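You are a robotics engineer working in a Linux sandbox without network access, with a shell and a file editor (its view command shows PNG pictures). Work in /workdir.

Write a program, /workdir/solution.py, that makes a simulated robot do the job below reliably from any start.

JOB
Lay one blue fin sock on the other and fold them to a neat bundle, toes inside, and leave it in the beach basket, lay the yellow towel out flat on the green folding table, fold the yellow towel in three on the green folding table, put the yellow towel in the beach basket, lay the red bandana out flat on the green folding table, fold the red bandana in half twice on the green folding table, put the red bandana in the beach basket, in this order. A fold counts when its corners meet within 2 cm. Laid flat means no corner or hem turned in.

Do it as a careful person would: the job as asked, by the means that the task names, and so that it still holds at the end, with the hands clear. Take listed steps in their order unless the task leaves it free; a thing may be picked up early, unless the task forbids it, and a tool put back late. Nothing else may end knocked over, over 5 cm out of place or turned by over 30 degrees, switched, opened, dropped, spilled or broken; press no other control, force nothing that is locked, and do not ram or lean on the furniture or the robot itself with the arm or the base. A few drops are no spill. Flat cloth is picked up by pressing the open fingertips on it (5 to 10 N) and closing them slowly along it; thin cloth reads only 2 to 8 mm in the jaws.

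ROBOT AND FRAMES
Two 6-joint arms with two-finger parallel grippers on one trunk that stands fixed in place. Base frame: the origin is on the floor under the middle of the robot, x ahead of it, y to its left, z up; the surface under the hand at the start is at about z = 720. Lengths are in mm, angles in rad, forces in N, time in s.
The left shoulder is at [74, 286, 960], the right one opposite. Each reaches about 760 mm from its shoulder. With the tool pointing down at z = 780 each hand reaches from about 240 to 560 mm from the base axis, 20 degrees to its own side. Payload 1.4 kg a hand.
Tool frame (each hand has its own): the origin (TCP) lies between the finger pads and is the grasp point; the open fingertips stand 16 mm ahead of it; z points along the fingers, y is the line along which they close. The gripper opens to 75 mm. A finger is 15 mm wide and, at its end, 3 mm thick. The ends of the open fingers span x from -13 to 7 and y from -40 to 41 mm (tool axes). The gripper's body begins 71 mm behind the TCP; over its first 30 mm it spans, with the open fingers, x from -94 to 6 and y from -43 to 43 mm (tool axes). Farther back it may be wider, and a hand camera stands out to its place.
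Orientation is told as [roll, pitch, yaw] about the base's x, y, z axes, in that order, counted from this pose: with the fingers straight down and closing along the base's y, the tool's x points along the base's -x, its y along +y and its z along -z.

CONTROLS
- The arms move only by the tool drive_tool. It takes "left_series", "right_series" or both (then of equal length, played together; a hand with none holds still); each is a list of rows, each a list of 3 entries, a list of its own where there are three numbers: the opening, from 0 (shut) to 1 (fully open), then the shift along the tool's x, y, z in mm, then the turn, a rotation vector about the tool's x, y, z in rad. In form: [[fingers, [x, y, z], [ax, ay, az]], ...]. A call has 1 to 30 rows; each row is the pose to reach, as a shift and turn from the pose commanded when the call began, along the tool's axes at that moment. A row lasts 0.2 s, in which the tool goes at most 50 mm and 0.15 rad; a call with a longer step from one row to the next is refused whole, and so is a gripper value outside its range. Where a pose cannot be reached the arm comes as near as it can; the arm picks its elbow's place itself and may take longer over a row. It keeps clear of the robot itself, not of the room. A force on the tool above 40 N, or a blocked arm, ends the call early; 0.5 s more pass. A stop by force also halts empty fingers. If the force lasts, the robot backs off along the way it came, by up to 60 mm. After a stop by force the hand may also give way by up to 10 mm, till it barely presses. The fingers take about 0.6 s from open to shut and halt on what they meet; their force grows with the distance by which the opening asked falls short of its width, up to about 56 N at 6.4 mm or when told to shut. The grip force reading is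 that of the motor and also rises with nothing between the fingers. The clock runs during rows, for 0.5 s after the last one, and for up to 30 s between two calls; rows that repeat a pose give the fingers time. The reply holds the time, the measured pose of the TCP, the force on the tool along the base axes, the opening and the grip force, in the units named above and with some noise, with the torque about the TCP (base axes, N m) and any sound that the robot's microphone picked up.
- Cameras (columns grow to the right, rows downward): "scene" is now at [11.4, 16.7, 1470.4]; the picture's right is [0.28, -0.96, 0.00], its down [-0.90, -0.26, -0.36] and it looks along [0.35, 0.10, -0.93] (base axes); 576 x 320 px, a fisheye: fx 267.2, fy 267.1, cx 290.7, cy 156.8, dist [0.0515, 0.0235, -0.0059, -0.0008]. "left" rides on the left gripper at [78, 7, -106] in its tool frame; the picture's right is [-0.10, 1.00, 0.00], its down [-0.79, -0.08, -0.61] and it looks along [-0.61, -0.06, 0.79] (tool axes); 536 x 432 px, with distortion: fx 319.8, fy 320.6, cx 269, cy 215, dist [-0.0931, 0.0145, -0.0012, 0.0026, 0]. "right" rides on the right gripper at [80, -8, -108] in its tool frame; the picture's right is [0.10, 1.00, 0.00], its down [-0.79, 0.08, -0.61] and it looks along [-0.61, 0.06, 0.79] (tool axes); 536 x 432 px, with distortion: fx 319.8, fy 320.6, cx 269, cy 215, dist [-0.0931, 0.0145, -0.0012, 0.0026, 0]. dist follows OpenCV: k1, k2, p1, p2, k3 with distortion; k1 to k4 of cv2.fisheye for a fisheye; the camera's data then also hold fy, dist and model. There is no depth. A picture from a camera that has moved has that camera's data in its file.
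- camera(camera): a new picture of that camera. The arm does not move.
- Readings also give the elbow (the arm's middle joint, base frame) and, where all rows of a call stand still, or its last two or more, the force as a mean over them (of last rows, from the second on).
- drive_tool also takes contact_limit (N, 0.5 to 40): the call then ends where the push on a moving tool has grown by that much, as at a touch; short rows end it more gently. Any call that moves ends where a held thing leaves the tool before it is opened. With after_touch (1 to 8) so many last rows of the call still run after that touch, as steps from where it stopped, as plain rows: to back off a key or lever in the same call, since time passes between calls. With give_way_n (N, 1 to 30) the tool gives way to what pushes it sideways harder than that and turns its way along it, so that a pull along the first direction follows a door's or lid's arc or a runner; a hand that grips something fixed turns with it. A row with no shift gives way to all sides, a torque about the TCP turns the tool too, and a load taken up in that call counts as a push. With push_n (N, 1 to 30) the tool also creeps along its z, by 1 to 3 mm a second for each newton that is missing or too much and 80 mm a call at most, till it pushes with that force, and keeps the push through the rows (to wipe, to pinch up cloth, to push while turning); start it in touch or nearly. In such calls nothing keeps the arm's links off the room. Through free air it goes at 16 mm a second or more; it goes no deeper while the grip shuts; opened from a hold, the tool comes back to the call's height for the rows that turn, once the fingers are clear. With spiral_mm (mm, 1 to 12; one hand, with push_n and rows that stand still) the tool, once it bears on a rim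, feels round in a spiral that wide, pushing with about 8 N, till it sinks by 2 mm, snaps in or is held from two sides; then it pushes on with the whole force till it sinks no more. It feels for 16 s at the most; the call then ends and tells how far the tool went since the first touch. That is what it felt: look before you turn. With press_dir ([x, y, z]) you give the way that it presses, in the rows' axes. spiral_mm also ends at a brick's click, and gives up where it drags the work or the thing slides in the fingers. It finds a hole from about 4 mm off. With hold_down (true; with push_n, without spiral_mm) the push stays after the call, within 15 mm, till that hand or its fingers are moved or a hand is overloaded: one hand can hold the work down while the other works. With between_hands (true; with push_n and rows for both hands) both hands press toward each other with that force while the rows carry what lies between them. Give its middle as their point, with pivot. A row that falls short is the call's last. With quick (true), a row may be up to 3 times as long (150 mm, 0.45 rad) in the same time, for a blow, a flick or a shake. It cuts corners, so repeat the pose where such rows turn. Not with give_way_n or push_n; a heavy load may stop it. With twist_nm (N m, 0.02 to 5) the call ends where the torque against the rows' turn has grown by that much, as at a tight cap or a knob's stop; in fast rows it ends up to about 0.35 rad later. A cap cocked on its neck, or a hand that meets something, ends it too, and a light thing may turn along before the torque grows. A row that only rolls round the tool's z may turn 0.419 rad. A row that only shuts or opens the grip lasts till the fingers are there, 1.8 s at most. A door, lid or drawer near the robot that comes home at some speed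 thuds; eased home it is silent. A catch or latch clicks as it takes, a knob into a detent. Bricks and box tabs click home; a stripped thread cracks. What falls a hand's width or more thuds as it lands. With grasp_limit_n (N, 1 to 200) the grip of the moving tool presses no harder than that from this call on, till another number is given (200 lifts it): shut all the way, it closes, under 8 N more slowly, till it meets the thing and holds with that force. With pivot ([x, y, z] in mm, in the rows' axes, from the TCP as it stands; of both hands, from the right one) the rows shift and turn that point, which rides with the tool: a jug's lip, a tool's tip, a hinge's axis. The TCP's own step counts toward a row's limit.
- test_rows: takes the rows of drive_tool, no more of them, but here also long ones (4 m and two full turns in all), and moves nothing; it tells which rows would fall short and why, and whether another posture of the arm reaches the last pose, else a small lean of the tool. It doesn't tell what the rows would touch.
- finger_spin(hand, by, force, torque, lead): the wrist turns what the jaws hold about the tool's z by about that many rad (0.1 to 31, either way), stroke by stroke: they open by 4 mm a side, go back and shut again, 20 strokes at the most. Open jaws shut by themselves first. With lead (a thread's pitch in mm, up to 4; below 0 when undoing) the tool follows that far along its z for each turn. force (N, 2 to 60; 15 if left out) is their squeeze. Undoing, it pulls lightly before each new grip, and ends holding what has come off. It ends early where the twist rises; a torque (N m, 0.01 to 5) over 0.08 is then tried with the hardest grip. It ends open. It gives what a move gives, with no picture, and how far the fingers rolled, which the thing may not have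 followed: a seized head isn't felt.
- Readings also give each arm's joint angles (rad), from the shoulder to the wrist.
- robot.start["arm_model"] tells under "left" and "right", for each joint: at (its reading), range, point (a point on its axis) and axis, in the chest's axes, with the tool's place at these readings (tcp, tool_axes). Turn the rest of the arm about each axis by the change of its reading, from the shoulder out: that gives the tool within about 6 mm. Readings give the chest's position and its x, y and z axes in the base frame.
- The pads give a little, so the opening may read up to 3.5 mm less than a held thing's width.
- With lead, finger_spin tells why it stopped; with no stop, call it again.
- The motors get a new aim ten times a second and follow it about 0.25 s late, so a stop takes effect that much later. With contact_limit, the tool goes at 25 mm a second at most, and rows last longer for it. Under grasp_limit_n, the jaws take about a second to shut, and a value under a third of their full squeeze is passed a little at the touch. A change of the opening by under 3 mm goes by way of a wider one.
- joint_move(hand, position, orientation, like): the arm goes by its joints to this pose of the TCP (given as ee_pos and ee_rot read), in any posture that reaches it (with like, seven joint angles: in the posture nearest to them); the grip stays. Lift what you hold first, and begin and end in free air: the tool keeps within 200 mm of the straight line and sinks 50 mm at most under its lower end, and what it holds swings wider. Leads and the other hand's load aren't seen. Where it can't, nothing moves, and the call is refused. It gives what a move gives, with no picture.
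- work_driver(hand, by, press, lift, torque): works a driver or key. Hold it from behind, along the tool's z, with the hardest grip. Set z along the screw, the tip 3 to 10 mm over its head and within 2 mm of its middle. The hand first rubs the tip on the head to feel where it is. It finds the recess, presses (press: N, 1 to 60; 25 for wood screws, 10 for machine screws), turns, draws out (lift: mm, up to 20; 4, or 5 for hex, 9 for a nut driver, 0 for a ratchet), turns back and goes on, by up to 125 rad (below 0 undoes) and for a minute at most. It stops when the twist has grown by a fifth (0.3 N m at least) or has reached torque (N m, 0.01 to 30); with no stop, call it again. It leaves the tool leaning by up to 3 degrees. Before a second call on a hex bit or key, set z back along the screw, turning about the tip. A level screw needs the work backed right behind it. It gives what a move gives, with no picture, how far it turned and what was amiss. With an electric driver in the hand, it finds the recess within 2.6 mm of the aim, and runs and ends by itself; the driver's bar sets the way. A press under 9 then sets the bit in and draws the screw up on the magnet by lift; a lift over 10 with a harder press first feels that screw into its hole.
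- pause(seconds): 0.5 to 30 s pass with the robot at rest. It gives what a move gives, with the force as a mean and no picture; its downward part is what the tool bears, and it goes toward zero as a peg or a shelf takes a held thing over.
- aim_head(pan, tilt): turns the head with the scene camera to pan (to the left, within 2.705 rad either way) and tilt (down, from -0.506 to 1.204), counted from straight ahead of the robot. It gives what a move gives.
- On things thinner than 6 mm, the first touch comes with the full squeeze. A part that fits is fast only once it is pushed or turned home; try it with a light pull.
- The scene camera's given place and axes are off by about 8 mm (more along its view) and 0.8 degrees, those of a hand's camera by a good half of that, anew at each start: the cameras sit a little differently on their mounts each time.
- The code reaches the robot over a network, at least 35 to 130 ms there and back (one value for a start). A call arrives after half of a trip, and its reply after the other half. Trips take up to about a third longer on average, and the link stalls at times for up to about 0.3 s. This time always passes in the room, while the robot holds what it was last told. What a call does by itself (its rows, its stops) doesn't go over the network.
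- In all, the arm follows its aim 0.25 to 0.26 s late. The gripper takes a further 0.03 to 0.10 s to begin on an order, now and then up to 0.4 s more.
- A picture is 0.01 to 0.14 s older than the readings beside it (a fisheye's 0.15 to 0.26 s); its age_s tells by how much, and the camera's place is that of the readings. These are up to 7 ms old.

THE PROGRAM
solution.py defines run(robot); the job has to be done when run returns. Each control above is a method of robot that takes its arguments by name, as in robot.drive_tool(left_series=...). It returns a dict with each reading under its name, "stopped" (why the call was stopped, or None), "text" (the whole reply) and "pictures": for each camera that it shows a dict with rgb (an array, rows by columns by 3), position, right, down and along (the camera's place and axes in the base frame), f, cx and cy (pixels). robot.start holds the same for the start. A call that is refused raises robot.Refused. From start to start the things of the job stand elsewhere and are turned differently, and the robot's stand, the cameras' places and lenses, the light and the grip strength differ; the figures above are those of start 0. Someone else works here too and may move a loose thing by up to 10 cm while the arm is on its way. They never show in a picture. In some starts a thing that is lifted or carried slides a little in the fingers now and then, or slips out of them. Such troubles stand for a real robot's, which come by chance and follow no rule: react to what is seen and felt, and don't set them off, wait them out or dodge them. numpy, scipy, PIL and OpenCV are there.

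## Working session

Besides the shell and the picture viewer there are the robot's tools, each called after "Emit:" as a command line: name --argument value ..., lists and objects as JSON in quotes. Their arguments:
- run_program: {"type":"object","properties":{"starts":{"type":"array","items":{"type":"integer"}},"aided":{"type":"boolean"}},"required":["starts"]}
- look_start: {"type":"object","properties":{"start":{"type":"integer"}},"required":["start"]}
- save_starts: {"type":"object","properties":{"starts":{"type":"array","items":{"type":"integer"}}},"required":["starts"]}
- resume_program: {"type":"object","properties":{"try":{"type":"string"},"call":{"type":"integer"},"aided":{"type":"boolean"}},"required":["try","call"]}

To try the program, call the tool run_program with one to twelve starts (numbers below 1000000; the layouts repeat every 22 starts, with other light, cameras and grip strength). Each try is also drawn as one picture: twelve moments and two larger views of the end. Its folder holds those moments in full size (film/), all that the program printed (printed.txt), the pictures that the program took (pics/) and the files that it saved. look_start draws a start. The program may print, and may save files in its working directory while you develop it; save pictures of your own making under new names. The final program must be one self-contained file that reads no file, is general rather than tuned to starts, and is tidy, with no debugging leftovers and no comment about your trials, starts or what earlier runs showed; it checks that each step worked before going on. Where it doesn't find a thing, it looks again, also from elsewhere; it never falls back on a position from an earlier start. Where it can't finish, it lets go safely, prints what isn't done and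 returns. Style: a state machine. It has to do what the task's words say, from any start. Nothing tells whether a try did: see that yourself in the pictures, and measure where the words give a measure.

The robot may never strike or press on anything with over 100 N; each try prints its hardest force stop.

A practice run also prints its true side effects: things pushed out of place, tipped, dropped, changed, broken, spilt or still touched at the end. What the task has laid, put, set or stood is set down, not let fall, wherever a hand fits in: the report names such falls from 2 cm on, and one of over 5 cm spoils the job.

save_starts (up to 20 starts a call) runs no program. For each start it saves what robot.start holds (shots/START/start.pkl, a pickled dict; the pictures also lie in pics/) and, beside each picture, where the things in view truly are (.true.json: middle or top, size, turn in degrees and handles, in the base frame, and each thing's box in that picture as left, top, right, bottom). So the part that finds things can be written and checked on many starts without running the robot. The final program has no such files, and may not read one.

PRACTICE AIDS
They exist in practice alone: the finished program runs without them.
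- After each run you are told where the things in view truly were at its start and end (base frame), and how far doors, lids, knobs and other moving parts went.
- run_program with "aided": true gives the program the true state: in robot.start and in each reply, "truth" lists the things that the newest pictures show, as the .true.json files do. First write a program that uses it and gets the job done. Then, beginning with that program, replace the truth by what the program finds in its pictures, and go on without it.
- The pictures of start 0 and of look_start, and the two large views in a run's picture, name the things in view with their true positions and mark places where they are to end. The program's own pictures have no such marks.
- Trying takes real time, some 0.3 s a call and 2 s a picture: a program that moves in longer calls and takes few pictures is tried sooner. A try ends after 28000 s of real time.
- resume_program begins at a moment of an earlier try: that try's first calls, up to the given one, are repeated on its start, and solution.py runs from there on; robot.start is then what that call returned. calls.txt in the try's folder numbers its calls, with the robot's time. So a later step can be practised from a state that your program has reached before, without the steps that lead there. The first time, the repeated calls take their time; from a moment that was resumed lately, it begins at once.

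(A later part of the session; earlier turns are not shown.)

```bash
cd /workdir && cat src/k_fold.py
```

```text
# ---------------------------------------------------------------- folding towel and bandana

# The way of a hand through a fold: share of the stroke, of the arc's height, of the hand's turn and of its extra tilt.
FLIP = ((0.04, 0.17, 0.0, 0.3), (0.14, 0.57, 0.05, 0.8), (0.3, 1.0, 0.3, 1.0), (0.45, 1.0, 0.55, 1.0),
        (0.6, 1.0, 0.8, 1.0), (0.8, 0.62, 1.0, 0.7), (0.93, 0.2, 1.0, 0.3), (1.0, 0.0, 1.0, 0.0))
FLIP_TILT = 0.5
# A fold in half goes higher, so that the upper layer is not dragged over the lower one.
HIGH_FLIP = ((0.04, 0.12, 0.0, 0.3), (0.14, 0.38, 0.05, 0.8), (0.3, 0.73, 0.3, 1.0), (0.48, 1.0, 0.6, 1.0),
             (0.68, 0.97, 0.88, 0.88), (0.875, 0.5, 1.0, 0.47), (0.96, 0.19, 1.0, 0.17), (1.0, 0.0, 1.0, 0.0))
# The way of a hand that draws a folded cloth up to the basket and across it: aside from its middle, height and lean.
DRAW_UP = ((-275, 22, 0.0), (-212, 97, 0.4))
DRAW_IN = ((-120, 97, 0.4), (40, 85, 0.4), (133, 62, 0.4), (121, 46, 0.2), (107, 22, 0.0))


class Fold:
    """A fold in half: a cloth's two back corners are turned over onto the two front ones."""

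    # How far the hands aim beyond and outside the front corners, with one layer and with two, which unfurl further.
    OVERRUNS = (4.0, 3.5), (-7.0, 4.0)

    def __init__(self, quad, level):
        self.level, self.targets, self.front = level, {}, quad.corners[1:3]
        self.layered = level > BANDANA.thickness
        for held, other in (quad.corners[:2], quad.corners[:1:-1]):
            along, back = sorted(other.sides, key=lambda side: abs(side @ quad.way))
            self.targets[held] = other.point, along, -back

    def path(self, grips, starts, bites):
        """The path on which the hands, holding so far inside their corners, turn them over onto the targets."""
        steps, (beyond, outside) = [{} for _ in HIGH_FLIP], self.OVERRUNS[self.layered]
        for hand, grip in grips.items():
            start, (point, along, way) = starts[hand], self.targets[grip.spot]
            across, back = sorted(grip.spot.sides, key=lambda side: side @ way)
            end = point + (bites[hand] @ across - outside) * along - (bites[hand] @ back - beyond) * way
            turn = wrap(heading(way) + heading(back) - heading(grip.spot.inward) - heading(grip.spot.closing(start)))
            for wishes, (gone, up, swung, nod) in zip(steps, HIGH_FLIP):
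                yaw = start[YAW] + swung * turn
                wishes[hand] = (start[:2] + gone * (end - start[:2]) + 8 * math.sin(math.pi * swung) * along,
                                max(self.level + 7 + 143 * up, (1 - 2 * gone) * (start[Z] - TABLE_Z)), yaw,
                                (start[TILT] + 0.4 * nod) * direction(yaw))
        return clear_path(steps, starts), steps

    def plan(self):
        """The least strained grips, each hand leaning toward the other, and their strain; no grips if none will do."""
        pairs, best = [], (math.inf, None)
        for spots in itertools.permutations(self.targets):
            pairs += itertools.product(*([Grip(hand, spot, pose, cost - 0.5 * abs(pose[TILT]) + abs(pose[TILT] - FLIP_TILT))
                                          for cost, pose in spot.options(hand, (FLIP_TILT,))
                                          if direction(pose[YAW]) @ self.targets[spot][1] > 0]
                                         for hand, spot in zip(HANDS, spots)))
        for pair in sorted(pairs, key=lambda pair: pair[0].cost + pair[1].cost)[:5]:
            grips = dict(zip(HANDS, pair))
            try:
                path, steps = self.path(grips, {hand: grip.pose for hand, grip in grips.items()},
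                                        {hand: grip.spot.depth * grip.spot.inward for hand, grip in grips.items()})
            except Setback:
                continue
            strain = max(max(abs(pose[YAW] - wishes[hand][2]), 0.6 * dist(lean_of(pose), wishes[hand][3]))
                         for hand in HANDS for pose, wishes in zip(path[hand], steps))
            if strain < best[0] - 0.1 and balls_gap(pair[0].balls, pair[1].balls).min() > ARMS_APART:
                best = strain, grips
        return best

    def make(self, handler, grips):
        rig = handler.rig
        bites = handler.take(grips, 1.0, self.layered, dip=0.0 if self.layered else -0.025)
        rig.move(self.path(grips, {hand: rig.pose(hand) for hand in HANDS}, bites)[0], 130, 0.8)
        note("arrived", [(rig.arms[h].width, (rig.arms[h].tip() - rig.pose(h)[:3]).round(), rig.pose(h)[3:6]) for h in HANDS], level=2)  # dbg
        handler.check_held(HANDS)
        shots(rig)  # dbg
        handler.bench.smooth_out({hand: unit(self.targets[grip.spot][2] - self.targets[grip.spot][1]) for hand, grip in grips.items()})
        shots(rig); note("FOLDED", true_local("red", self.front[0].point, self.targets[grips["left"].spot][2]))  # dbg
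        for corner in self.front:
            handler.flatten(corner, 2 * self.level)
            shots(rig, [min(HANDS, key=lambda h: dist(rig.pose(h)[:2], corner.point))])  # dbg


class Pleat:
    """A fold in three: the cloth is lifted a third of the way from its back hem, and that line is laid on the front hem."""

    RIDGE = 8.0

    def __init__(self, quad, level):
        self.level, self.way, self.targets = 3 * level, quad.way, {}
        for back, front in (quad.corners[:2], quad.corners[:1:-1]):
            across = min(back.sides, key=lambda side: abs(side @ quad.way))
            self.targets[Flank(back.point + 0.34 * (front.point - back.point), quad.way, across)] = front

    def landing(self, spot, corner):
        return corner.point + (spot.INSET - 5) * spot.across - self.RIDGE * self.way

    def path(self, grips, starts):
        """The path on which the hands carry the line to a little before the hem."""
        steps = [{} for _ in FLIP]
        for hand, grip in grips.items():
            start, end = starts[hand], self.landing(grip.spot, self.targets[grip.spot]) - 15 * self.way
            for wishes, (gone, up, swung, _) in zip(steps, FLIP):
                yaw = start[YAW] + swung * wrap(heading(grip.spot.across) - start[YAW])
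                wishes[hand] = (start[:2] + gone * (end - start[:2]), self.level + 8 + 98 * up, yaw, FLIP_TILT * direction(yaw))
        return clear_path(steps, starts)

    def plan(self):
        """The least strained grips and their strain; no grips if none will do."""
        grips, strain = {}, 0.0
        for hand, (spot, corner) in zip(HANDS, sorted(self.targets.items(), key=lambda target: -target[0].point[1])):
            yaw = heading(spot.across)
            poses = [pose for _, pose in spot.options(hand, (FLIP_TILT,)) if abs(wrap(pose[YAW] - yaw)) < 1]
            end = poise(hand, self.landing(spot, corner), self.level, yaw, FLIP_TILT * spot.across)
            if not poses or end is None:
                return math.inf, None
            grips[hand] = Grip(hand, spot, poses[0], 0.0)
            strain = max(strain, abs(wrap(poses[0][YAW] - yaw)), 2 * dist(lean_of(end), FLIP_TILT * spot.across))
        return strain, grips

    def make(self, handler, grips):
        rig = handler.rig
        handler.take(grips, 1.0)
        rig.move(self.path(grips, {hand: rig.pose(hand) for hand in HANDS}), 130, 0.8)
        ends = {}
        for hand, grip in grips.items():
            pose, corner = rig.pose(hand), handler.closer(hand, self.targets[grip.spot])
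            place = self.landing(grip.spot, corner) + pose[:2] - rig.arms[hand].tip()[:2]
            ends[hand] = place, self.level, pose[YAW], lean_of(pose)
        handler.both([ends], speed=80)
        handler.check_held(HANDS)
        shots(rig)  # dbg
        handler.bench.smooth_out({hand: self.way for hand in HANDS}, sweep=15)


class Folder(SheetHandler):
    """Folds the towel or the bandana and puts it away."""

    def __init__(self, bench, fabric, manner, lane, lining):
        """The manner is Fold or Pleat. The cloth is drawn into the basket so far ahead of its middle, onto a lining so thick."""
        super().__init__(bench, fabric)
        self.manner, self.lane, self.lining = manner, lane, lining
        self.just_tried, self.carried_off, self.set_down = False, False, False

    def lead(self, quad):
        """The spot by which the folded cloth is drawn."""
        raise NotImplementedError

    def take_lead(self, grip):
        """Pinches that spot, and tells whether all layers are held."""
        raise NotImplementedError

    def untidy_corner(self, quad):
        """The corner of the folded cloth at which its layers are seen not to meet, if there is one."""
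        return None

    def came_undone(self, patch):
        """Whether the cloth in the basket has lost its folded shape."""
        return not 0.7 < patch.area / math.prod(self.fabric.creases[-1].size) < 1.45

    def tidy(self, corner, level):
        """Strokes along one of a corner's sides toward it; tells whether there was a side left to try."""
        for index, side in enumerate(sorted(corner.sides, key=lambda side: abs(side[0]))):
            if index not in self.stroked:
                self.stroked.add(index)
                ends = [corner.point + 30 * corner.inward - run * side for run in (25, 10, 0)]
                rests = [corner.point + depth * corner.inward + (185 - 0.7 * depth) * side for depth in (50, 110, 170, 230)]
                if self.stroke(ends, -side, rests, level):
                    return True
        return False

    def size_before(self, index):
        """The cloth's size along and across the way of this fold, before it is made."""
        return (self.fabric.creases[index - 1].size if index else self.fabric.sides)[::-1]

    def fold(self, index):
        """Slides the cloth to where the hands can make this fold, makes it, or finds it made."""
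        crease, sheet, bench = self.fabric.creases[index], self.look(), self.bench
        patch, way = sheet.patch, turned(self.way, -SIDE[bench.basket_hand] * crease.turn)
        level = crease.layers * self.fabric.thickness + crease.layers - 1
        quads = [Quad(patch, hint, self.fabric.bite + 5 * crease.layers) for hint in (way, perp(way))]
        quad = quads[0]; note("QUAD", index, patch.centre.round(), heading(quad.way), quad.sides.round(), quad.nicks().round(), quad.dent(), true_local(self.fabric.colour, quad.points[1], quad.way))  # dbg
        if quads[0].matches(crease):
            corner = self.untidy_corner(quads[0]) if crease is self.fabric.creases[-1] else None
            if corner is None:
                self.way, self.slides, self.just_tried = quads[0].way, 0, False
                return DONE
            if self.tidy(corner, 2 * level):
                return AGAIN
        quad = next((quad for quad in quads if abs(quad.excess(self.size_before(index))).max() < 28), None)
        turn = quad and wrap(crease.toward - heading(quad.way))
        if quad is None or index == 0 and abs(turn) < 0.3 and max(np.subtract(sheet.flaws(), (WARP_LEEWAY, self.leeway))) > 2:
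            self.remember([], diagonal=False)
            self.just_tried = False
            return UNDONE
        fold = self.manner(quad, level)
        goal = np.array([min(crease.x, 465) if abs(turn) > 0.6 else crease.x, bench.midway(quad.sides[1] / 2 + 33)])
        strain, grips = fold.plan() if abs(turn) < 0.3 and not self.just_tried else (math.inf, None)
        self.just_tried = strain < (1.0 if abs(turn) < 0.1 and dist(goal, patch.centre) < 25 else 0.6)
        if self.just_tried:
            note("fold", index, strain)  # dbg
            fold.make(self, grips)
            self.way, self.stroked = turned(quad.way, SIDE[bench.basket_hand] * crease.turn), set()
        else:
            self.slide(patch, goal + 10 * unit(goal - patch.centre), turn)
        return AGAIN

    def fetch_back(self, patch):
        """Takes the cloth out of the basket and lays it on the table."""
        bench = self.bench
        inner = patch.chart.grid[patch.chart.depth(patch.mask) > 25]
        grip = one_hand_grip(Bulk(inner[np.argmax(bench.basket.inside(inner))], (1, 0), math.pi, gap=50.0), [bench.basket_hand])
        if grip is None:
            raise Setback(f"the {self.fabric.name} lies out of reach")
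        self.shift_heap(grip, np.array([520.0, bench.middle]), np.array([380.0, bench.middle]), self.lining + 12)

    def stow(self):
        """Lays the folded cloth in the basket, or finds it lying there; takes it out again if it fell in or came undone."""
        bench, size = self.bench, self.fabric.creases[-1].size
        patches = bench.look_into_basket(self.fabric.colour, self.lane) if self.carried_off else []
        share = (bench.basket.inside(patches[0].cells()) > -15).mean() if patches else 0.0
        if patches: show("in" + self.fabric.name, patches[0].chart, [bench.basket.corners(), patches[0].outline], [], self.fabric.colour); note("IN", share, patches[0].area / math.prod(size), Quad(patches[0], direction(0)).sides.round(), true_local(self.fabric.colour, bench.basket.centre, bench.basket.axes[0]))  # dbg
        if self.set_down and share > 0.85 and not self.came_undone(patches[0]):
            return DONE
        if share > 0.5:
            self.fetch_back(patches[0])
        self.carried_off = self.set_down = False
        quad = Quad(self.look().patch, self.way, 45.0)
        if abs(quad.excess(size)).max() > 35:
            self.remember([], diagonal=False)
            return UNDONE
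        note("READY", quad.patch.centre, heading(quad.way), quad.sides.round(), true_local(self.fabric.colour, quad.points[1], quad.way))  # dbg
        if not self.line_up(quad.patch, self.lead(quad)):
            self.draw_in(self.lead(quad))
        return AGAIN

    def line_up(self, patch, lead):
        """Slides the cloth before its lane, with the lead toward the basket; tells whether that was needed and possible."""
        bench = self.bench
        entry, bearing = bench.by_basket(self.lane, -100), heading(-lead.inward)
        goal = np.array([np.clip(entry[0], bench.near + self.fabric.creases[-1].size[0] - 55, 520), bench.midway(215)])
        turn = wrap(heading(entry - goal) - bearing)
        if abs(turn) < 0.22 and abs(wrap(heading(entry - patch.centre) - heading(entry - goal))) < 0.15 or self.slides > (abs(turn) > 0.4):
            return False
        self.slides += 1
        if not self.plan_slide(patch, self.course(patch, (goal + patch.centre) / 2, 0.55 * OVERTURN * turn))[1]:
            return False
        self.slide(patch, goal + 15 * unit(goal - patch.centre), turn)
        return True

    def draw_in(self, lead):
        """Pinches the lead and draws the cloth over the rim, since it would fall open if it hung."""
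        bench, rig, hand = self.bench, self.rig, self.bench.basket_hand
        square = wrap(bench.basket.angle - SIDE[hand] * math.pi / 2 - heading(lead.inward))
        end_bearing = outward(hand, bench.by_basket(self.lane, DRAW_IN[-1][0])) - square
        if not self.take_lead(self.handiest([Grip(hand, lead, pose, cost + max(0.0, abs(pose[YAW] - end_bearing) - 1.5))
                                             for cost, pose in lead.options(hand)])):
            return
        held = rig.pose(hand)
        self.carried_off = True

        def poses(marks, lining=0.0):
            return [bench.over_rim(hand, poise(hand, bench.by_basket(self.lane, aside - lining), min(height + lining, 97),
                                               held[YAW] + square, (0.0, SIDE[hand] * lean))) for aside, height, lean in marks]

        start = (held[:2] - bench.basket.centre) @ bench.basket.axes[1] * SIDE[hand]
        approach = [mark for mark in DRAW_UP if mark[0] > start + 30]
        rig.move({hand: [altered(held, height=max(held[Z] - TABLE_Z, 22 if approach else 80))] + poses(approach)}, speed=100)
        self.check_held([hand])
        bench.track_basket()
        note("stow", square, held[:4], [p[[0, 1, 2, 3]].round(1) for p in poses(DRAW_IN)[-3:]], lean_of(poses(DRAW_IN)[-1]))  # dbg
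        rig.move({hand: poses(DRAW_IN, self.lining)}, speed=100)
        self.check_held([hand])
        shots(rig, [hand]); note("DRAWN", true_local(self.fabric.colour, bench.basket.centre, bench.basket.axes[0]))  # dbg
        across = perp(direction(rig.pose(hand)[YAW]))
        bench.smooth_out({hand: across * np.sign(across[1] * SIDE[hand])}, sweep=0)
        self.set_down = True


class TowelHandler(Folder):
    """The folded towel is drawn by the middle of one end."""

    # What the jaws read at most unless they have bunched the layers up.
    BUNCHED = 11.9

    def __init__(self, bench):
        super().__init__(bench, TOWEL, Pleat, -75.0, 0.0)
        self.regrips = 0

    def lead(self, quad):
        first, second = min(quad.points.reshape(2, 2, 2), key=lambda end: dist(end.mean(0), self.bench.basket.centre))
        return Spot((first + second) / 2, perp(second - first), 45.0, 0.1, gap=60.0 + 4 * self.regrips)

    def take_lead(self, grip):
        rig, hand = self.rig, grip.hand
        self.take({hand: grip}, 1.0, dip=(0.16, 0.2, 0.24, 0.12)[self.regrips])
        held = rig.pose(hand)
        rig.move({hand: altered(held, held[:2] + 10 * grip.spot.inward, HOVER)}, speed=110)
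        chart = self.bench.close_look(hand, grip.spot.point)
        line = rig.arms[hand].tip()[:2] - 44 * grip.spot.inward + np.outer(range(-50, 51), perp(grip.spot.inward))
        bared = chart.at(chart.mask("green"), line)
        note("LAYERS", rig.arms[hand].width, bared.mean(), [p.round() for p in own("yellow") - rig.arms[hand].tip() if dist(p, 0) < 200])  # dbg
        if bared.mean() > 0.15 and (rig.arms[hand].width < self.BUNCHED or self.regrips >= 2) or self.regrips == 3:
            self.regrips = 0
            return True
        self.regrips += 1
        rig.move({hand: held}, speed=110)
        self.bench.smooth_out({hand: -grip.spot.inward}, sweep=30)
        return False

    def came_undone(self, patch):
        """A lowest layer that the rim has turned back sticks out at the near side."""
        basket = self.bench.basket
        ahead, aside = ((patch.outline - basket.centre) @ basket.axes.T).T
        side = patch.real & (ahead < self.lane) & (abs(aside) < 90) & (patch.normals @ basket.axes[0] < -0.3)
        bulge = np.ptp(ahead[side] - np.polyfit(aside[side], ahead[side], 1)[0] * aside[side]) if side.sum() > 20 else 0.0
        note("BULGE", bulge, side.sum())  # dbg
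        return bulge > 18 or super().came_undone(patch)


class BandanaHandler(Folder):
    """The folded bandana is drawn by the corner where its creases meet."""

    def __init__(self, bench):
        super().__init__(bench, BANDANA, Fold, -40.0, 15.0)
        self.border_play = 17.5

    def untidy_corner(self, quad):
        border = border_line(quad.patch)
        corner = min(quad.corners, key=lambda corner: dist(border, corner.point).sum())
        depth, along = np.sort((border - corner.point) @ corner.sides.T).T
        near = depth[along < 70]
        note("BORDER", len(near), np.percentile(near, [5, 50, 95]) if len(near) else 0, (depth > 50).sum())  # dbg
        if len(near) > 40 and np.ptp(np.percentile(near, [5, 95])) < self.border_play and (depth > 50).sum() < 30:
            return None
        self.border_play += 0.5
        return corner

    def lead(self, quad):
        return quad.corners[0 if self.bench.basket_hand == "left" else 3]

    def take_lead(self, grip):
        self.take({grip.hand: grip}, 0.5, dip=0.04)
        return True
```

```bash
cd /workdir && cat src/g_cloth.py src/h_socks.py; cat dev/ev; cat dev/build.py; ls runs 2>/dev/null | tail -3; ls
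```

```text
# ---------------------------------------------------------------- towel and bandana: seeing

class Crease:
    """One fold of a cloth.

    It runs turned by so much from the fold before, and is made toward this heading, the cloth's middle lying at x.
    The cloth lies in so many layers before, and has this size along and across afterward.
    The play is by how much a side may then fall short, and exceed that size along and across.
    """

    def __init__(self, turn, toward, x, layers, size, play):
        self.turn, self.toward, self.x, self.layers, self.size, self.play = turn, toward, x, layers, size, play


class Fabric:
    """A kind of cloth: its colour, thickness and size, how deep a pinch must go at a corner, and its folds."""

    def __init__(self, name, colour, thickness, sides, bite, creases=()):
        self.name, self.colour, self.thickness, self.sides, self.bite = name, colour, thickness, sides, bite
        self.creases = creases


SOCKS = Fabric("sock", "blue", 5.0, (85.0, 390.0), 40.0)
TOWEL = Fabric("towel", "yellow", 5.0, (295.0, 497.0), 38.0,
               (Crease(math.pi, math.pi, 490.0, 1, (170.0, 300.0), (-22, 13, 18)),))
BANDANA = Fabric("bandana", "red", 2.0, (416.0, 416.0), 33.0,
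                 (Crease(0.0, 0.0, 478.0, 1, (210.0, 418.0), (-20, 5.5, 10)),
                  Crease(math.pi / 2, math.pi, 436.0, 2, (210.0, 210.0), (-15, 5, 5))))


class Quad:
    """A flat or folded cloth as a four-sided shape, told along that one of its axes which lies nearest to a hint.

    Its corners run counter-clockwise from the back right one, and are fitted to the straight sides that meet there.
    """

    def __init__(self, patch, hint, bite=0.0):
        box = Rect.around(patch.outline)
        self.patch, self.way = patch, max([*box.axes, *-box.axes], key=lambda axis: axis @ hint)
        points = np.roll(box.corners(), -np.argmin(box.corners() @ (self.way + perp(self.way))), 0)
        self.corners = [HemCorner(points[i], unit([points[i - 1] - points[i], points[i - 3] - points[i]]), bite) for i in range(4)]
        for corner in self.corners:
            point = corner.sighted([patch])
            corner.point = (corner.point if point is None else point) + 4 * corner.inward
        self.points = np.array([corner.point for corner in self.corners])
        self.sides = dist(self.points, np.roll(self.points, -1, 0))

    def excess(self, size):
        """By how much each side is longer than in a rectangle of this size, along and across."""
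        return self.sides - np.tile(size, 2)

    def matches(self, crease):
        """Whether the shape is what this fold leaves if it is neat."""
        excess = self.excess(crease.size)
        return (crease.play[0] < excess.min() and excess[::2].max() < crease.play[1] and excess[1::2].max() < crease.play[2]
                and self.nicks().max() < 24 and self.dent() < 19)

    def nicks(self):
        """How far the cloth stays back from each corner."""
        return np.array([((self.patch.outline - corner.point) @ corner.inward).min() for corner in self.corners])

    def dent(self):
        """How far the sides sink in between the corners."""
        ring = self.patch.outline[self.patch.real & (dist(self.patch.outline[:, None], self.points).min(1) > 45)]
        inward = perp(unit(np.roll(self.points, -1, 0) - self.points))
        return ((ring[:, None] - self.points) * inward).sum(-1).min(1).max(initial=0.0)


def paleness(image):
    return image.min(-1) / (image.max(-1) + 0.05)


def border_line(patch):
    """The places where the bandana's thin white border shows, its flowers left out."""
    pale, inner = paleness(patch.chart.image), shrunk(patch.mask, 2)
    flowers = grown(shrunk(ndimage.binary_fill_holes((pale > np.median(pale[inner]) + 0.3) & inner), 2), 8)
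    lines = (cv2.morphologyEx(pale, cv2.MORPH_TOPHAT, disc(3)) > 0.13) & inner & ~flowers
    return patch.chart.grid[functools.reduce(np.logical_or, pieces(lines, 4), np.zeros_like(lines))]


class Hold:
    """A place on a cloth's outline to pick it up by, and how much it is worth: most at a corner of its own."""

    def __init__(self, index, spot, worth):
        self.index, self.spot, self.point, self.worth = index, spot, spot.point, worth


class Sheet:
    """A cloth as it lies: which parts of its outline are its own hems and corners rather than folds."""

    def __init__(self, patch, fabric):
        self.patch, self.fabric, self.pale = patch, fabric, paleness(patch.chart.image)
        hems = self.beside_border() if fabric is BANDANA else self.square_to_stripes()
        self.hems = ndimage.uniform_filter1d(hems, 7, mode="wrap")
        self.tree = cKDTree(patch.outline)
        self.corners = [(corner, self.freedom(corner)) for corner in patch.corners()]

    def inside(self, layer, depths):
        """A layer's values at these depths inside each point of the outline."""
        patch = self.patch
        normals = unit(ndimage.gaussian_filter1d(patch.normals, 3, axis=0, mode="wrap"))
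        cells = patch.chart.cells(patch.outline[:, None] - normals[:, None] * np.asarray(depths)[:, None])
        return ndimage.map_coordinates(layer, [cells[..., 1], cells[..., 0]], order=1)

    def beside_border(self):
        pale = self.inside(self.pale, np.arange(5.0, 33.0))
        ridge = (pale[:, 7:-7] - np.maximum(pale[:, :-14], pale[:, 14:])).max(1)
        return np.clip((ndimage.uniform_filter1d(ridge, 7, mode="wrap") - 0.05) / 0.1, 0, 1)

    def square_to_stripes(self):
        patch, step = self.patch, self.patch.chart.step
        rows, cols = np.gradient(cv2.GaussianBlur(self.pale, (0, 0), 2 / step), step)
        slope = (cols + 1j * rows) * shrunk(patch.mask, 9 / step)
        grain = slope**4 / (abs(slope)**2 + 1e-9)
        real, imag, power = (self.inside(cv2.GaussianBlur(np.float32(layer), (0, 0), 22 / step), [25.0])[:, 0]
                             for layer in (grain.real, grain.imag, abs(grain)))
        normals = unit(ndimage.gaussian_filter1d(patch.normals, 4, axis=0, mode="wrap")) @ [1, 1j]
        agreement = ((real + 1j * imag) / normals**4).real / (power + 1e-5)
        return np.clip((agreement - 0.35) / 0.4, 0, 1)

    def freedom(self, corner):
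        """How sure it is that this is one of the cloth's own corners, lying free."""
        index = self.tree.query(corner.point)[1]
        legs = [self.hems[(index + way * np.arange(10, 26)) % len(self.hems)].mean() for way in (1, -1)]
        return float(corner.squareness()**0.4 * (0.1 + 0.9 * min(legs))**0.7 * (0.2 + 0.8 * max(legs)))

    def holds(self):
        patch, bite = self.patch, self.fabric.bite
        found = [Hold(self.tree.query(corner.point)[1], Spot(corner.point, corner.inward, bite, pointed=True), 0.2 + freedom)
                 for corner, freedom in self.corners]
        bend = (np.roll(patch.normals, 8, 0) * np.roll(patch.normals, -8, 0)).sum(1)
        for i in range(0, len(patch.outline), 8):
            if patch.real[i] and bend[i] > 0.75 and all(dist(c.point, patch.outline[i]) > 30 for c, _ in self.corners):
                inward = -patch.normals.take(range(i - 5, i + 6), 0, mode="wrap").mean(0)
                found.append(Hold(i, Spot(patch.outline[i], inward, bite - 3), 0.1 + 0.35 * self.hems[i]))
        return found

    def hem_between(self, first, second):
        """How sure it is that one and the same hem runs between two places of the outline."""
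        ring, count = self.patch.outline, len(self.hems)
        if (second - first) % count > count / 2:
            first, second = second, first
        run = np.arange(first, first + (second - first) % count + 1) % count
        detour = len(run) * Patch.SPACING / dist(ring[first], ring[second])
        return self.hems[run[8:-8]].mean()**2 * np.clip((1.16 - detour) / 0.1, 0, 1)

    def landed_free(self, x, length):
        """Whether two free corners, and a hem between them, lie further than this length from x."""
        ends = [self.tree.query(corner.point)[1] for corner, freedom in self.corners
                if freedom > 0.5 and abs(corner.point[0] - x) > length]
        return any(self.hem_between(*pair) > 0.3 for pair in itertools.combinations(ends, 2)
                   if dist(*self.patch.outline[list(pair)]) > 170)

    def openness(self):
        return self.patch.area / math.prod(self.fabric.sides)

    def promise(self, a, b):
        """How open the cloth is likely to hang from these two holds."""
        span, short, long = dist(a.point, b.point), *self.fabric.sides
        if span < 170:
            return 0.0
        hem = self.hem_between(a.index, b.index)
        reach = np.clip((span / short - 0.35) / 0.5, 0, 1) * min(span / long, 1.0)**(0.7 * (1 - hem))
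        return a.worth * b.worth * reach * (0.5 if span > 1.06 * long else 0.7 + 2.5 * hem)

    def quad(self):
        """The cloth's shape, told along its longer axis and away from the robot."""
        box = Rect.around(self.patch.outline)
        axis = box.axes[int(box.size[1] > box.size[0] + 80)]
        return Quad(self.patch, axis * math.copysign(1.0, axis[0]), self.fabric.bite)

    def flaws(self):
        """By how many mm the cloth's sides, and its corners, fail to lie as in a full rectangle."""
        quad = self.quad()
        note("FLAT", quad.excess(self.fabric.sides[::-1]).round(), quad.nicks().round(), quad.dent(), true_state(self.fabric.colour, quad.points))  # dbg
        ends = self.tree.query(quad.points)[1]
        tucked = self.fabric is BANDANA and min(map(self.hem_between, ends, np.roll(ends, 1))) < 0.25
        note("  hems", np.array(list(map(self.hem_between, ends, np.roll(ends, 1)))))  # dbg
        return max(abs(quad.excess(self.fabric.sides[::-1])).max() - 14, quad.dent() - 11) + 20 * tucked, quad.nicks().max() - 11
# ---------------------------------------------------------------- socks: seeing

class Sock:
    """A flat sock: its outline, and two straight limbs that meet at the heel."""

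    def __init__(self, patch):
        self.outline, self.centre, self.area = patch.outline, patch.centre, patch.area
        cells = patch.chart.grid[patch.mask]
        axis = np.linalg.eigh(np.cov(cells.T))[1][:, 1]
        run = (cells - patch.centre) @ axis
        limbs = []
        for share in (run / run.max(), run / run.min()):
            way = axis * np.sign(share @ run)
            limb = cells[share > 0.1]
            for _ in range(3):
                back = (limb @ way).max() - limb @ way
                inner, outer = limb[(back > 90) & (back < 135)].mean(0), limb[(back > 15) & (back < 60)].mean(0)
                way = unit(outer - inner)
            back = (limb @ way).max() - limb @ way
            limbs.append(((back < 22).sum(), outer + way * ((limb - outer) @ way).max(), way))
        (_, self.toe, self.foot), (_, self.cuff, self.leg) = sorted(limbs, key=lambda limb: limb[0])
        self.ankle = cells[abs(run) < 12].mean(0)
        self.length = dist(self.toe, self.ankle) + dist(self.cuff, self.ankle)

    @staticmethod
    def shown_by(patch):
        """Whether a patch is long and narrow like one flat sock."""
        length = Rect.around(patch.outline).size.max()
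        return length > 300 and 50 < patch.area / length < 100

    def moved(self, centre, turn=0.0):
        sock = copy.copy(self)
        for name in ("outline", "centre", "toe", "ankle", "cuff"):
            setattr(sock, name, centre + turned(getattr(self, name) - self.centre, turn))
        sock.foot, sock.leg = turned(self.foot, turn), turned(self.leg, turn)
        return sock

    def matched(self, chart, gain):
        """This sock moved to where the cells under it add up to the greatest gain."""
        reach, best = int(0.3 * self.length / chart.step), (-math.inf, None)
        gain = np.pad(np.float32(gain)[::2, ::2], reach, constant_values=-0.5)
        for turn in np.radians(np.arange(-60, 60.1, 2.0)):
            stamp = np.zeros((2 * reach + 1,) * 2, np.float32)
            cv2.fillPoly(stamp, [np.int32(np.round(turned(self.outline - self.centre, turn) / (2 * chart.step) + reach))], 1)
            _, score, _, cell = cv2.minMaxLoc(cv2.matchTemplate(gain, stamp, cv2.TM_CCORR))
            if score > best[0]:
                best = score, self.moved(chart.low + 2 * chart.step * np.array(cell), turn)
        return best[1]

    def pair(self, chart, mask):
        """The two socks of this shape that together best fill the mask, whether they lie apart or overlap."""
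        gain = np.where(mask, 1.0, -1.0 * chart.seen)
        socks = [self.matched(chart, gain)]
        for _ in range(3):
            socks = [socks[-1], self.matched(chart, np.where(mask & chart.polygon(socks[-1].outline), 0.05, gain))]
        return socks

    def point(self, share):
        """The point of the middle line at this share of the way from toe to cuff."""
        marks = [0.0, dist(self.toe, self.ankle) / self.length, 1.0]
        return np.array([np.interp(share, marks, c) for c in np.transpose([self.toe, self.ankle, self.cuff])])

    def ends(self):
        """The spots at the toe and at the cuff."""
        return Spot(self.toe, -self.foot, 46.0, slack=0.6), Spot(self.cuff, -self.leg, 42.0, slack=0.6)
#!/bin/sh
# ev RUN start regex
grep -E "$3" /workdir/runs/$1_start$2/${F:-log}.txt | W=${W:-170} /workdir/dev/lg | sed -E 's/ [0-9]+s\]/]/; s/bandana //; s/\.00//g'
"""build.py [exp file] -> solution.py with debugging (and dev/prog.py);  build.py final -> clean solution.py"""
import sys, glob, re
src = '\n\n'.join(open(f).read().rstrip('\n') + '\n' for f in sorted(glob.glob('/workdir/src/*.py')))
open('/workdir/dev/prog.py', 'w').write(src)
if len(sys.argv) > 1:
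    if sys.argv[1] == 'final':
        out = ''.join(l for l in src.splitlines(True) if not l.rstrip().endswith('# dbg'))
    else:
        out = "import os\nos.environ['OMP_NUM_THREADS']=os.environ['OPENBLAS_NUM_THREADS']='1'\nimport sys; sys.path.insert(0,'/workdir/dev')\n" + src + '\n\n' + open('/workdir/dev/common.py').read() + open(sys.argv[1]).read()
    compile(out, 'solution.py', 'exec'); open('/workdir/solution.py', 'w').write(out)
089_start62
089_start63
089_start65
dev
pics
runs
shots
solution.py
src
start0
tmp
```

```bash
cd /workdir && cp -r src tmp/src_bak11; ls runs/089_start57 runs/089_start59; grep -n -m3 -B12 "would meet the other arm" runs/089_start57/log.txt | cut -c1-220 | head -60
```

```text
runs/089_start57:
calls.txt
dbg
film
film.png
full.txt
log.txt
meta
pics
printed.txt
solution.py
variant.txt

runs/089_start59:
calls.txt
dbg
film
film.png
full.txt
log.txt
meta
pics
printed.txt
solution.py
variant.txt
35-[157 301s] PINCH bandana 0.00 0.04 [(array([ 580., -135.]), np.float64(0.0), np.float64(0.3), 2.7, 2.4, '#0:144')]
36-[167 317s] pair 0.22 0.22 [0.63, 0.38] [array([477.  ,  86.  ,  -1.05,   0.  ,  -0.52]), array([ 419.  , -260.  ,    0.88,    0.  ,    0.69])]
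37-[175 334s] PINCH bandana 0.00 0.04 [(array([468.,  90.]), np.float64(0.0), np.float64(0.0), 2.5, 2.5, '#3:9'), (array([ 418., -249.]), np.float64(0.0), np.float64(0.0), 7.2, 2.4, '#0:29')]
38-[183 343s] taut 403.33 [(2.5, '#3:14'), (2.4, '#0:21')] length 320.00 250 flip [1, 1] [np.float64(-1.6), np.float64(1.6)]
39-[192 357s] pair 0.35 0.35 [1.04, 0.38] [array([518.  , -23.  ,  -1.05,   0.4 ,  -0.26]), array([ 280.  , -223.  ,   -0.81,    0.  ,    2.38])]
40-[200 374s] PINCH bandana 0.00 0.04 [(array([513., -29.]), np.float64(-0.26), np.float64(0.4), 2.1, 1.8, '#1:17'), (array([ 287., -216.]), np.float64(0.0), np.float64(0.0), 2.0, 2.2, '#0:25')]
41-[207 385s] taut 338.86 [(1.7, '#1:20'), (2.2, '#0:31')] length 420.00 402 flip [1, 1] [np.float64(-1.3), np.float64(1.6)]
42-[212 391s]   lay 356.00 [(0.18, 411), (0.01, 446), (0.08, 350)]
43-[217 399s]   lay 356.00 [(0.14, 397), (0.07, 441), (0.03, 445), (0.06, 345)]
44-[226 414s] FLAT [ 35. -31.  32. -50.] [-2. 25.  7.  1.] 41.23 T open 0.87 top 41 sides [396. 323. 408. 338.] z [ 3.  1. 41.  1.]
45-[226 414s]   hems [0.8  0.02 0.54 0.59]
46-[226 414s] pair 0.82 1.05 [1.0, 0.45] [array([244.  , 139.  ,  -1.6 ,   0.1 ,   0.56]), array([ 245.  , -105.  ,    1.44,    0.  ,    0.13])]
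47:[228 421s] TEXT ['right hand out of reach, approached as far as the arm can: row 9 (row 9: the arm would meet the other arm; short by 10.0 mm and 0.017 rad)']
48-[228 421s] SETBACK a move fell short: out of reach
49-[228 421s] STATE lay the bandana out flat setback
50:[229 422s] TEXT ['left hand out of reach, approached as far as the arm can: row 1 (row 1: the arm would meet the other arm; short by 38.0 mm and 0.0 rad)']
51-[229 422s] SETBACK a move fell short: out of reach
52-[229 422s] STATE lay the bandana out flat setback
53:[230 423s] TEXT ['left hand out of reach, approached as far as the arm can: row 1 (row 1: the arm would meet the other arm; short by 39.0 mm and 0.0 rad)']
```

```bash
cd /workdir && grep -n -B25 -A12 "STATE put the socks" runs/089_start59/log.txt | cut -c1-220 | head -80; cat src/i_spread.py | head -150
```

```text
1-[2 3s] anchor left True [-0.05 -1.1   0.99]
2-[3 4s] anchor right True [-0.69  0.35 -0.64]
3-[6 6s] SOCKS [31192, 30908] 148.32 224.15 [0, 1]
4-[13 17s] PINCH sock 0.00 0.04 [(array([ 583., -265.]), np.float64(0.0), np.float64(0.0), 3.7, 3.7, '#2:188')]
5-[20 29s] SOCKS [31188, 9524] 0.00 0.00 []
6-[20 29s] STATE lay one sock on the other DONE
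7-[21 29s] SOCKFOLD 0 31216.00 4192 [372. 152.] T [[-138, 132, 5], [-46, -64, 1], [177, -76, 2], [176, 0, 6], [-71, -147, 9], [-44, -322, 43], [-167, -382, 211], [-203, -372, 189]] top 221
8-[28 38s] PINCH sock 0.00 0.04 [(array([290.,  75.]), np.float64(-0.0), np.float64(0.0), 2.7, 2.4, '#0:3')]
9-[35 50s] SOCKFOLD 0 21880.00 0 [267. 117.] T [[-17, -3, 12], [-89, -32, 2], [130, -54, 2], [134, 21, 6], [-107, -127, 9], [-79, -302, 43], [-201, -362, 211], [-237, -353, 190]] top 221
10-[35 50s] STATE fold the toes in DONE
11-[36 50s] SOCKFOLD 1 21876.00 4780 [267. 117.] T [[-17, -3, 12], [-89, -32, 2], [130, -54, 2], [134, 21, 6], [-107, -127, 9], [-79, -302, 43], [-201, -362, 211], [-237, -353, 190]] top 221
12-[43 61s] PINCH sock 0.00 0.04 [(array([585., -56.]), np.float64(0.52), np.float64(0.6), 6.9, 6.6, '#2:19')]
13-[50 71s] SOCKFOLD 1 12272.00 0 [147. 106.] T [[39, -15, 12], [-33, -42, 1], [-20, -19, 30], [14, 22, 24], [-37, -149, 8], [-21, -321, 46], [-143, -381, 209], [-166, -391, 185]] top 221
14-[50 71s] STATE fold the cuffs over DONE
15-[58 86s] PINCH sock 0.00 0.04 [(array([408., -37.]), np.float64(0.0), np.float64(0.0), 11.5, 11.1, '#0:27')]
16-[63 93s] basket 3.64 2.50 [ 3. -6.] -0.03
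17:[66 104s] STATE put the socks in the basket DONE
18-[70 107s] basket 5.20 3.89 [  6. -12.] 0.00
19-[70 107s] IN 44876.00 [434. 176.] T [[123, 69, 10], [62, 48, 30], [39, 73, 14], [67, 130, 9], [-228, 149, 3], [-76, 123, 137], [-126, 127, 346], [-123, 100, 325]] top 353
20-[70 107s] STATE check the socks in the basket UNDONE
21-[83 119s] SETBACK the sock is not in view
22:[83 119s] STATE put the socks in the basket setback
23-[96 131s] SETBACK the sock is not in view
24:[96 131s] STATE put the socks in the basket setback
25-[109 143s] SETBACK the sock is not in view
26:[109 143s] STATE put the socks in the basket setback
27-[122 156s] SETBACK the sock is not in view
28:[122 156s] STATE put the socks in the basket setback
29-[122 156s] LEFT ['put the socks in the basket', 'check the socks in the basket', 'lay the towel out flat', 'fold the towel in three', 'put the towel in the basket', 'lay the bandana out flat', 'fold the bandana in hal
30-[123 157s] real 748.07
# ---------------------------------------------------------------- handling cloth

HANG_HEIGHT = 620.0
# How far ahead the hands are, row by row, as they swing a hanging cloth out.
SWING = (360, 440, 570, 670, 620, 535, 460, 390)
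LONG_SWING = (385, 465, 597, 700, 670, 585, 500, 420)
SWING_MIDDLE = 456.0
OVERTURN = 1.06
SMOOTH_SLIDE = 5200.0
STROKE_RUN = 85.0
WARP_LEEWAY = 5.0
# How much deeper each try of a pinch goes, and how far the hand rolls onto its outer finger for it.
PINCH_TRIES = ((0.0, 0.04), (12.0, 0.0), (6.0, 0.1), (18.0, -0.03), (14.0, 0.15))
LAYER_TRIES = ((3.0, 0.05), (6.0, 0.07), (12.0, 0.04), (6.0, 0.1), (12.0, 0.15))


def trailing(length, run):
    """(way gone, height) of a hand that lays a hanging cloth so that its end trails behind and does not tuck under."""
    lead = min(150.0, 0.35 * run)
    return [(0.0, length + 20), (0.3 * lead, length - 15), (lead, length - 0.5 * lead),
            ((lead + run) / 2, 0.42 * (length - 0.5 * lead)), (run - 25, 22.0), (run, 6.0)]


def upright(pose):
    """Whether there is such a pose, and the hand stands steep enough in it to press on cloth."""
    return pose is not None and dist(lean_of(pose), 0) < 0.75


def on_far_side(left, right):
    """Whether the cloth lies on the robot's side of these two spots."""
    return (left.inward + right.inward) @ perp(unit(left.point - right.point)) > 0.5


def rumpling(cells, flow, first, second):
    """How much two hands at these places push and shear, rather than pull, a cloth whose cells are to go these ways."""
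    offsets = cells - np.array([first, second])[:, None]
    ahead, aside = (offsets * flow).sum(-1), (offsets * perp(flow)).sum(-1)
    load = abs(aside.mean(1)).max() / (dist(first, second) + 1)
    return (0.5 + load) * (np.clip(ahead, 0, None)**2 + 0.4 * aside**2).min(0).mean()


class Handler:
    """Finds, takes and carries one kind of cloth."""

    def __init__(self, bench, fabric):
        self.bench, self.rig, self.fabric = bench, bench.rig, fabric
        self.chart = None

    def find(self):
        """The patches of this cloth on the table, largest first, from a view that shows them whole if any does."""
        bench, views = self.bench, []
        for wide, pan in ((False, 0.0), (True, 0.0), (True, 0.5), (True, -0.5)):
            bench.park(wide=wide)
            chart = bench.overview(pan)
            patches = chart.patches(self.fabric.colour, 3000, bench.on_table(chart))
            views.append((min((patch.real.mean() for patch in patches), default=-1.0), patches))
            if views[-1][0] > 0.97:
                break
        patches = max(views, key=lambda view: view[0])[1]
        if not patches:
            raise Setback(f"the {self.fabric.name} is not in view")
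        self.chart = patches[0].chart
        return patches

    def handiest(self, grips):
        if not grips:
            raise Setback(f"the {self.fabric.name} lies out of reach")
        return min(grips, key=lambda grip: grip.cost)

    def closer(self, hand, spot):
        """The spot as the hand's own camera sees it."""
        chart = self.bench.close_look(hand, spot.point)
        point = spot.sighted(chart.patches(self.fabric.colour, 600, self.bench.off_weave(chart)))
        if point is None:
            raise Setback(f"the {self.fabric.name} is not where it was seen")
        note("closer", hand, spot.point, point - spot.point, level=2)  # dbg
        show("close", chart, [], [point], self.fabric.colour)  # dbg
        return spot.shifted(point - spot.point)

    def left_behind(self, hand):
        """Whether a layer of cloth, with its white border, shows beyond the corner that this hand has lifted."""
        view, arm = self.rig.look_from_hand(hand), self.rig.arms[hand]
        below = view.on_plane(view.pixels(arm.tip()), TABLE_Z)[0]
        chart = Chart(view, below - 110, below + 110, 1.0)
        cloth, beyond = chart.mask(self.fabric.colour), (chart.grid - below) @ unit(np.cross(arm.frame()[1][:, 0], arm.tip() - view.origin)[:2])
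        beyond *= -np.sign(beyond[cloth].sum())
        border = (chart.mask("white") & ~grown(chart.mask("green"), 4) & (chart.image[..., 1] > 0.75 * chart.image[..., 0])
                  & (dist(chart.grid, below) > 25))
        note("  behind", hand, (beyond[cloth] > 27).sum(), (beyond[border] > 10).sum(), np.sort(dist(own(self.fabric.colour), arm.tip()))[:2].round())  # dbg
        return (beyond[cloth] > 27).sum() >= 20 and (beyond[border] > 10).sum() >= 15

    def take(self, grips, steady=0.0, layered=False, dip=0.0, pad=0.0):
        """Pinches the spots and lifts them a little; tells how far inside each spot the cloth is held.

        With steady, the inner finger keeps still, so that the rest of the cloth stays in place, and no thin hold will do.
        With layered, the pinch is repeated until it has the lowest layer too.
        The pad is how much thicker than one layer all that lies under the fingers is.
        """
        bench, rig = self.bench, self.rig
        Spot.balked += grips.values()
        bench.travel({hand: altered(grip.pose, height=HOVER + pad, gap=70) for hand, grip in grips.items()})
        spots, bites = {hand: grip.spot for hand, grip in grips.items()}, {}
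        for deeper, roll in LAYER_TRIES if layered else PINCH_TRIES:
            spots = {hand: self.closer(hand, spot) for hand, spot in spots.items()}
            poses = {hand: spot.pose(grips[hand].pose, deeper, dip + roll) for hand, spot in spots.items()}
            if steady or deeper:
                poses = {hand: bench.clear_of_plate(hand, pose) for hand, pose in poses.items()}
            halves = {hand: pose[GAP] / 2 * spots[hand].closing(pose) for hand, pose in poses.items()}
            bites.update({hand: (spot.depth + deeper) * spot.inward for hand, spot in spots.items()})
            bench.pinch(poses, self.fabric.thickness + pad, {hand: steady * half for hand, half in halves.items()},
                        min(spot.SQUEEZE for spot in spots.values()))
            w0 = {h: rig.arms[h].width for h in spots}  # dbg
            lifted = {hand: altered(pose, pose[:2] + (steady + 0.3 * layered) * halves[hand], 45 if layered else 14 + pad, gap=0)
                      for hand, pose in poses.items()}
            try:
                rig.move(lifted, speed=110)
            except Setback:
                rig.move(lifted, speed=110)
            note("PINCH", self.fabric.name, deeper, roll, [(poses[h][:2].round(), round(wrap(heading(perp(grips[h].spot.inward)) - poses[h][YAW], math.pi), 2), round(poses[h][TILT], 2), w0[h], rig.arms[h].width, nearest(self.fabric.colour, rig.arms[h].tip())) for h in spots])  # dbg
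            partial = [hand for hand in spots if layered and rig.arms[hand].holds() and self.left_behind(hand)]
            if partial:
                shots(rig, partial)  # dbg
                rig.move({hand: altered(lifted[hand], poses[hand][:2] + halves[hand], 9 + self.fabric.thickness)
                          for hand in partial}, speed=110)
                bench.smooth_out({hand: -spots[hand].inward for hand in partial})
            spots = {hand: spot for hand, spot in spots.items() if not rig.arms[hand].holds() or steady and rig.arms[hand].width < EMPTIED}
            if not spots:
                Spot.balked.clear()
                return bites
            rig.move({hand: altered(poses[hand], height=HOVER + pad, gap=70) for hand in spots})
        raise Setback(f"the pinch missed the {self.fabric.name}")

    def stroke(self, ends, way, rests, level):
        """Strokes the cloth this way up to the first of these ends that is in reach, and tells whether one is.

        The other hand holds the cloth, which lies so high, at one of the rests.
        """
        for end, hand, slant in itertools.product(ends, sorted(HANDS, key=lambda hand: -SIDE[hand] * way[1]), (0.0, -0.6, 0.6)):
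            other, bearing = OTHER[hand], outward(hand, end)
            yaw = bearing + wrap(heading(perp(way)) + slant - bearing, math.pi)
            path = [poise(hand, end - run * way, level / 2, yaw) for run in (STROKE_RUN, 0.0)]
            if not all(map(upright, path)):
                continue
            balls = np.array([pose_balls(hand, pose) for pose in path])
            leans = (0.0, 0.0), 0.4 * way, (0.0, 0.4 * SIDE[hand]), (0.0, 0.7 * SIDE[hand])
            for place, lean, twist in itertools.product(rests, leans, (0.0, -0.9, 0.9)):
                rest = poise(other, place, level / 2, outward(other, place) + twist, lean)
                if upright(rest) and balls_gap(balls, pose_balls(other, rest)[None]).min() > ARMS_APART + 12:
                    note("stroke", hand, end.round(), way, dist(end, ends[0]), place.round())  # dbg
                    self.bench.stroke(hand, [altered(pose, gap=2) for pose in path], altered(rest, gap=40), level)
```

```bash
cd /workdir && grep -n -A30 "^\[58 86s\] PINCH" runs/089_start59/full.txt | cut -c1-260 | head -50; sed -n 60,72p runs/089_start59/calls.txt | cut -c1-300; ls runs/089_start59/pics | head -60; grep -n -A3 -B6 "^\[228 " runs/089_start57/full.txt | cut -c1-250 | head -40
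```

```text
64:[58 86s] PINCH sock 0.00 0.04 [(array([408., -37.]), np.float64(0.0), np.float64(0.0), 11.5, 11.1, '#0:27')]
65-[59 90s]     r [ 571.35 -430.24  890.      1.18    0.03   -0.24    0.  ] off [-3.  1. -1.] F [-4.   0.5 -0.9] w 11.10
66-[63 93s] basket 3.64 2.50 [ 3. -6.] -0.03
67-[64 96s]     r [ 571.35 -430.24  738.      1.18    0.01   -0.1     0.  ] off [ 3. -0. 10.] F [-2.6 -0.3  2. ] w 11.10
68-[65 102s]     r [ 571.35 -430.24  738.      1.18    0.01   -0.1    56.1 ] off [0. 1. 2.] F [-0.2  0.8 -0.4] w 56.00
69-[66 104s]     r [ 571.35 -430.24  783.      1.18    0.02   -0.12   56.1 ] off [-2.  1. -6.] F [-0.6 -0.9  0.3] w 56.00
70-[66 104s] STATE put the socks in the basket DONE
71-[67 106s]     r [ 273.44 -393.92 1060.     -0.41    0.35    0.     75.  ] off [ 4. -0.  1.] F [-0.4  0.1  0.7] w 73.80
72-[70 107s] basket 5.20 3.89 [  6. -12.] 0.00
73-[70 107s] IN 44876.00 [434. 176.] T [[123, 69, 10], [62, 48, 30], [39, 73, 14], [67, 130, 9], [-228, 149, 3], [-76, 123, 137], [-126, 127, 346], [-123, 100, 325]] top 353
74-[70 107s] STATE check the socks in the basket UNDONE
75-[71 109s]     r [ 290.18 -441.13  935.     -0.55    0.      0.     50.  ] off [1. 1. 2.] F [0.4 0.7 0.6] w 50.10
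76-[75 113s]     l [296.95 429.44 935.     0.5    0.     0.    50.  ] off [ 0. -0. -1.] F [0.5 1.  0.6] w 49.80
77-[75 113s]     r [ 182.47 -540.63  935.     -1.1     0.      0.     50.  ] off [-0.  1. -0.] F [-0.7  0.4 -0.3] w 50.10
78-[83 119s] SETBACK the sock is not in view
79-[83 119s] STATE put the socks in the basket setback
80-[84 121s]     l [290.18 441.13 935.     0.55   0.     0.    50.  ] off [ 1. -0. -1.] F [ 1.1  0.2 -0.4] w 49.80
81-[84 121s]     r [ 290.18 -441.13  935.     -0.55    0.      0.     50.  ] off [-0.  1.  1.] F [-1.  -0.2 -0.6] w 50.10
82-[88 125s]     l [296.95 429.44 935.     0.5    0.     0.    50.  ] off [-0.  1. -1.] F [-0.5  1.  -1.3] w 49.80
83-[88 125s]     r [ 182.47 -540.63  935.     -1.1     0.      0.     50.  ] off [ 0. -1. -1.] F [-0.5  1.4  0.6] w 50.10
84-[96 131s] SETBACK the sock is not in view
85-[96 131s] STATE put the socks in the basket setback
86-[97 133s]     l [290.18 441.13 935.     0.55   0.     0.    50.  ] off [ 2. -1. -1.] F [-0.9 -0.2  0.5] w 49.80
87-[97 133s]     r [ 290.18 -441.13  935.     -0.55    0.      0.     50.  ] off [2. 0. 0.] F [ 0.7 -0.2  0.4] w 50.10
88-[101 137s]     l [296.95 429.44 935.     0.5    0.     0.    50.  ] off [-0.  1. -1.] F [ 0.   1.  -0.1] w 49.80
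89-[101 137s]     r [ 182.47 -540.63  935.     -1.1     0.      0.     50.  ] off [-0. -1.  0.] F [ 0.6 -0.4 -0.2] w 50.10
90-[109 143s] SETBACK the sock is not in view
91-[109 143s] STATE put the socks in the basket setback
92-[110 145s]     l [290.18 441.13 935.     0.55   0.     0.    50.  ] off [-0. -1. -1.] F [-0.6 -0.5 -0.3] w 49.80
93-[110 145s]     r [ 290.18 -441.13  935.     -0.55    0.      0.     50.  ] off [-0.  0.  0.] F [ 0.8 -0.4  0.2] w 50.10
94-[114 149s]     l [296.95 429.44 935.     0.5    0.     0.    50.  ] off [-1.  1. -1.] F [-0.6  0.5  0.2] w 49.80
60 92.0 s aim_head
61 93.1 s pause
62 93.1 s camera
63 93.2 s camera
64 95.5 s drive_tool
65 102.5 s drive_tool
66 103.7 s drive_tool
67 106.1 s drive_tool
68 107.1 s pause
69 107.2 s camera
70 107.3 s camera
71 108.6 s drive_tool
72 110.1 s aim_head
000_left.json
000_left.png
000_right.json
000_right.png
000_scene.json
000_scene.png
007_scene.json
007_scene.png
010_right.json
010_right.png
025_scene.json
025_scene.png
026_scene.json
026_scene.png
029_left.json
029_left.png
043_scene.json
043_scene.png
044_scene.json
044_scene.png
047_right.json
047_right.png
061_scene.json
061_scene.png
062_scene.json
062_scene.png
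065_right.json
065_right.png
076_scene.json
076_scene.png
077_right.json
077_right.png
084_scene.json
084_scene.png
085_right.json
085_right.png
089_scene.json
089_scene.png
092_scene.json
092_scene.png
095_scene.json
095_scene.png
098_scene.json
098_scene.png
102_scene.json
102_scene.png
105_scene.json
105_scene.png
108_scene.json
108_scene.png
111_scene.json
111_scene.png
115_scene.json
115_scene.png
118_scene.json
118_scene.png
121_scene.json
121_scene.png
124_scene.json
124_scene.png
332-[224 413s]     l [290.18 441.13 935.     0.55   0.     0.    50.  ] off [1. 1. 0.] F [-0.3 -0.5 -0.1] w 50.10
333-[224 413s]     r [ 290.18 -441.13  935.     -0.55    0.      0.     50.  ] off [ 1. -1.  1.] F [0.4 0.1 0.3] w 49.70
334-[226 414s] FLAT [ 35. -31.  32. -50.] [-2. 25.  7.  1.] 41.23 T open 0.87 top 41 sides [396. 323. 408. 338.] z [ 3.  1. 41.  1.]
335-[226 414s]   hems [0.8  0.02 0.54 0.59]
336-[226 414s] pair 0.82 1.05 [1.0, 0.45] [array([244.  , 139.  ,  -1.6 ,   0.1 ,   0.56]), array([ 245.  , -105.  ,    1.44,    0.  ,    0.13])]
337-[227 418s]     l [243.56 138.58 780.    -1.6    0.1    0.    70.  ] off [ 1. -2.  4.] F [ 0.3 -0.6  0.5] w 69.90
338:[228 421s] TEXT ['right hand out of reach, approached as far as the arm can: row 9 (row 9: the arm would meet the other arm; short by 10.0 mm and 0.017 rad)']
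339:[228 421s]     r [ 244.93 -105.39  780.      1.44    0.      0.     70.  ] off [ 2. -1. 50.] F [-0.2  0.2  0.1] w 72.90
340:[228 421s] SETBACK a move fell short: out of reach
341:[228 421s] STATE lay the bandana out flat setback
342-[229 422s] TEXT ['left hand out of reach, approached as far as the arm can: row 1 (row 1: the arm would meet the other arm; short by 38.0 mm and 0.0 rad)']
343-[229 422s]     l [290.18 441.13 935.     0.55   0.     0.    50.  ] off [ -45. -304. -151.] F [0.7 0.5 0.4] w 69.90
344-[229 422s] SETBACK a move fell short: out of reach
```

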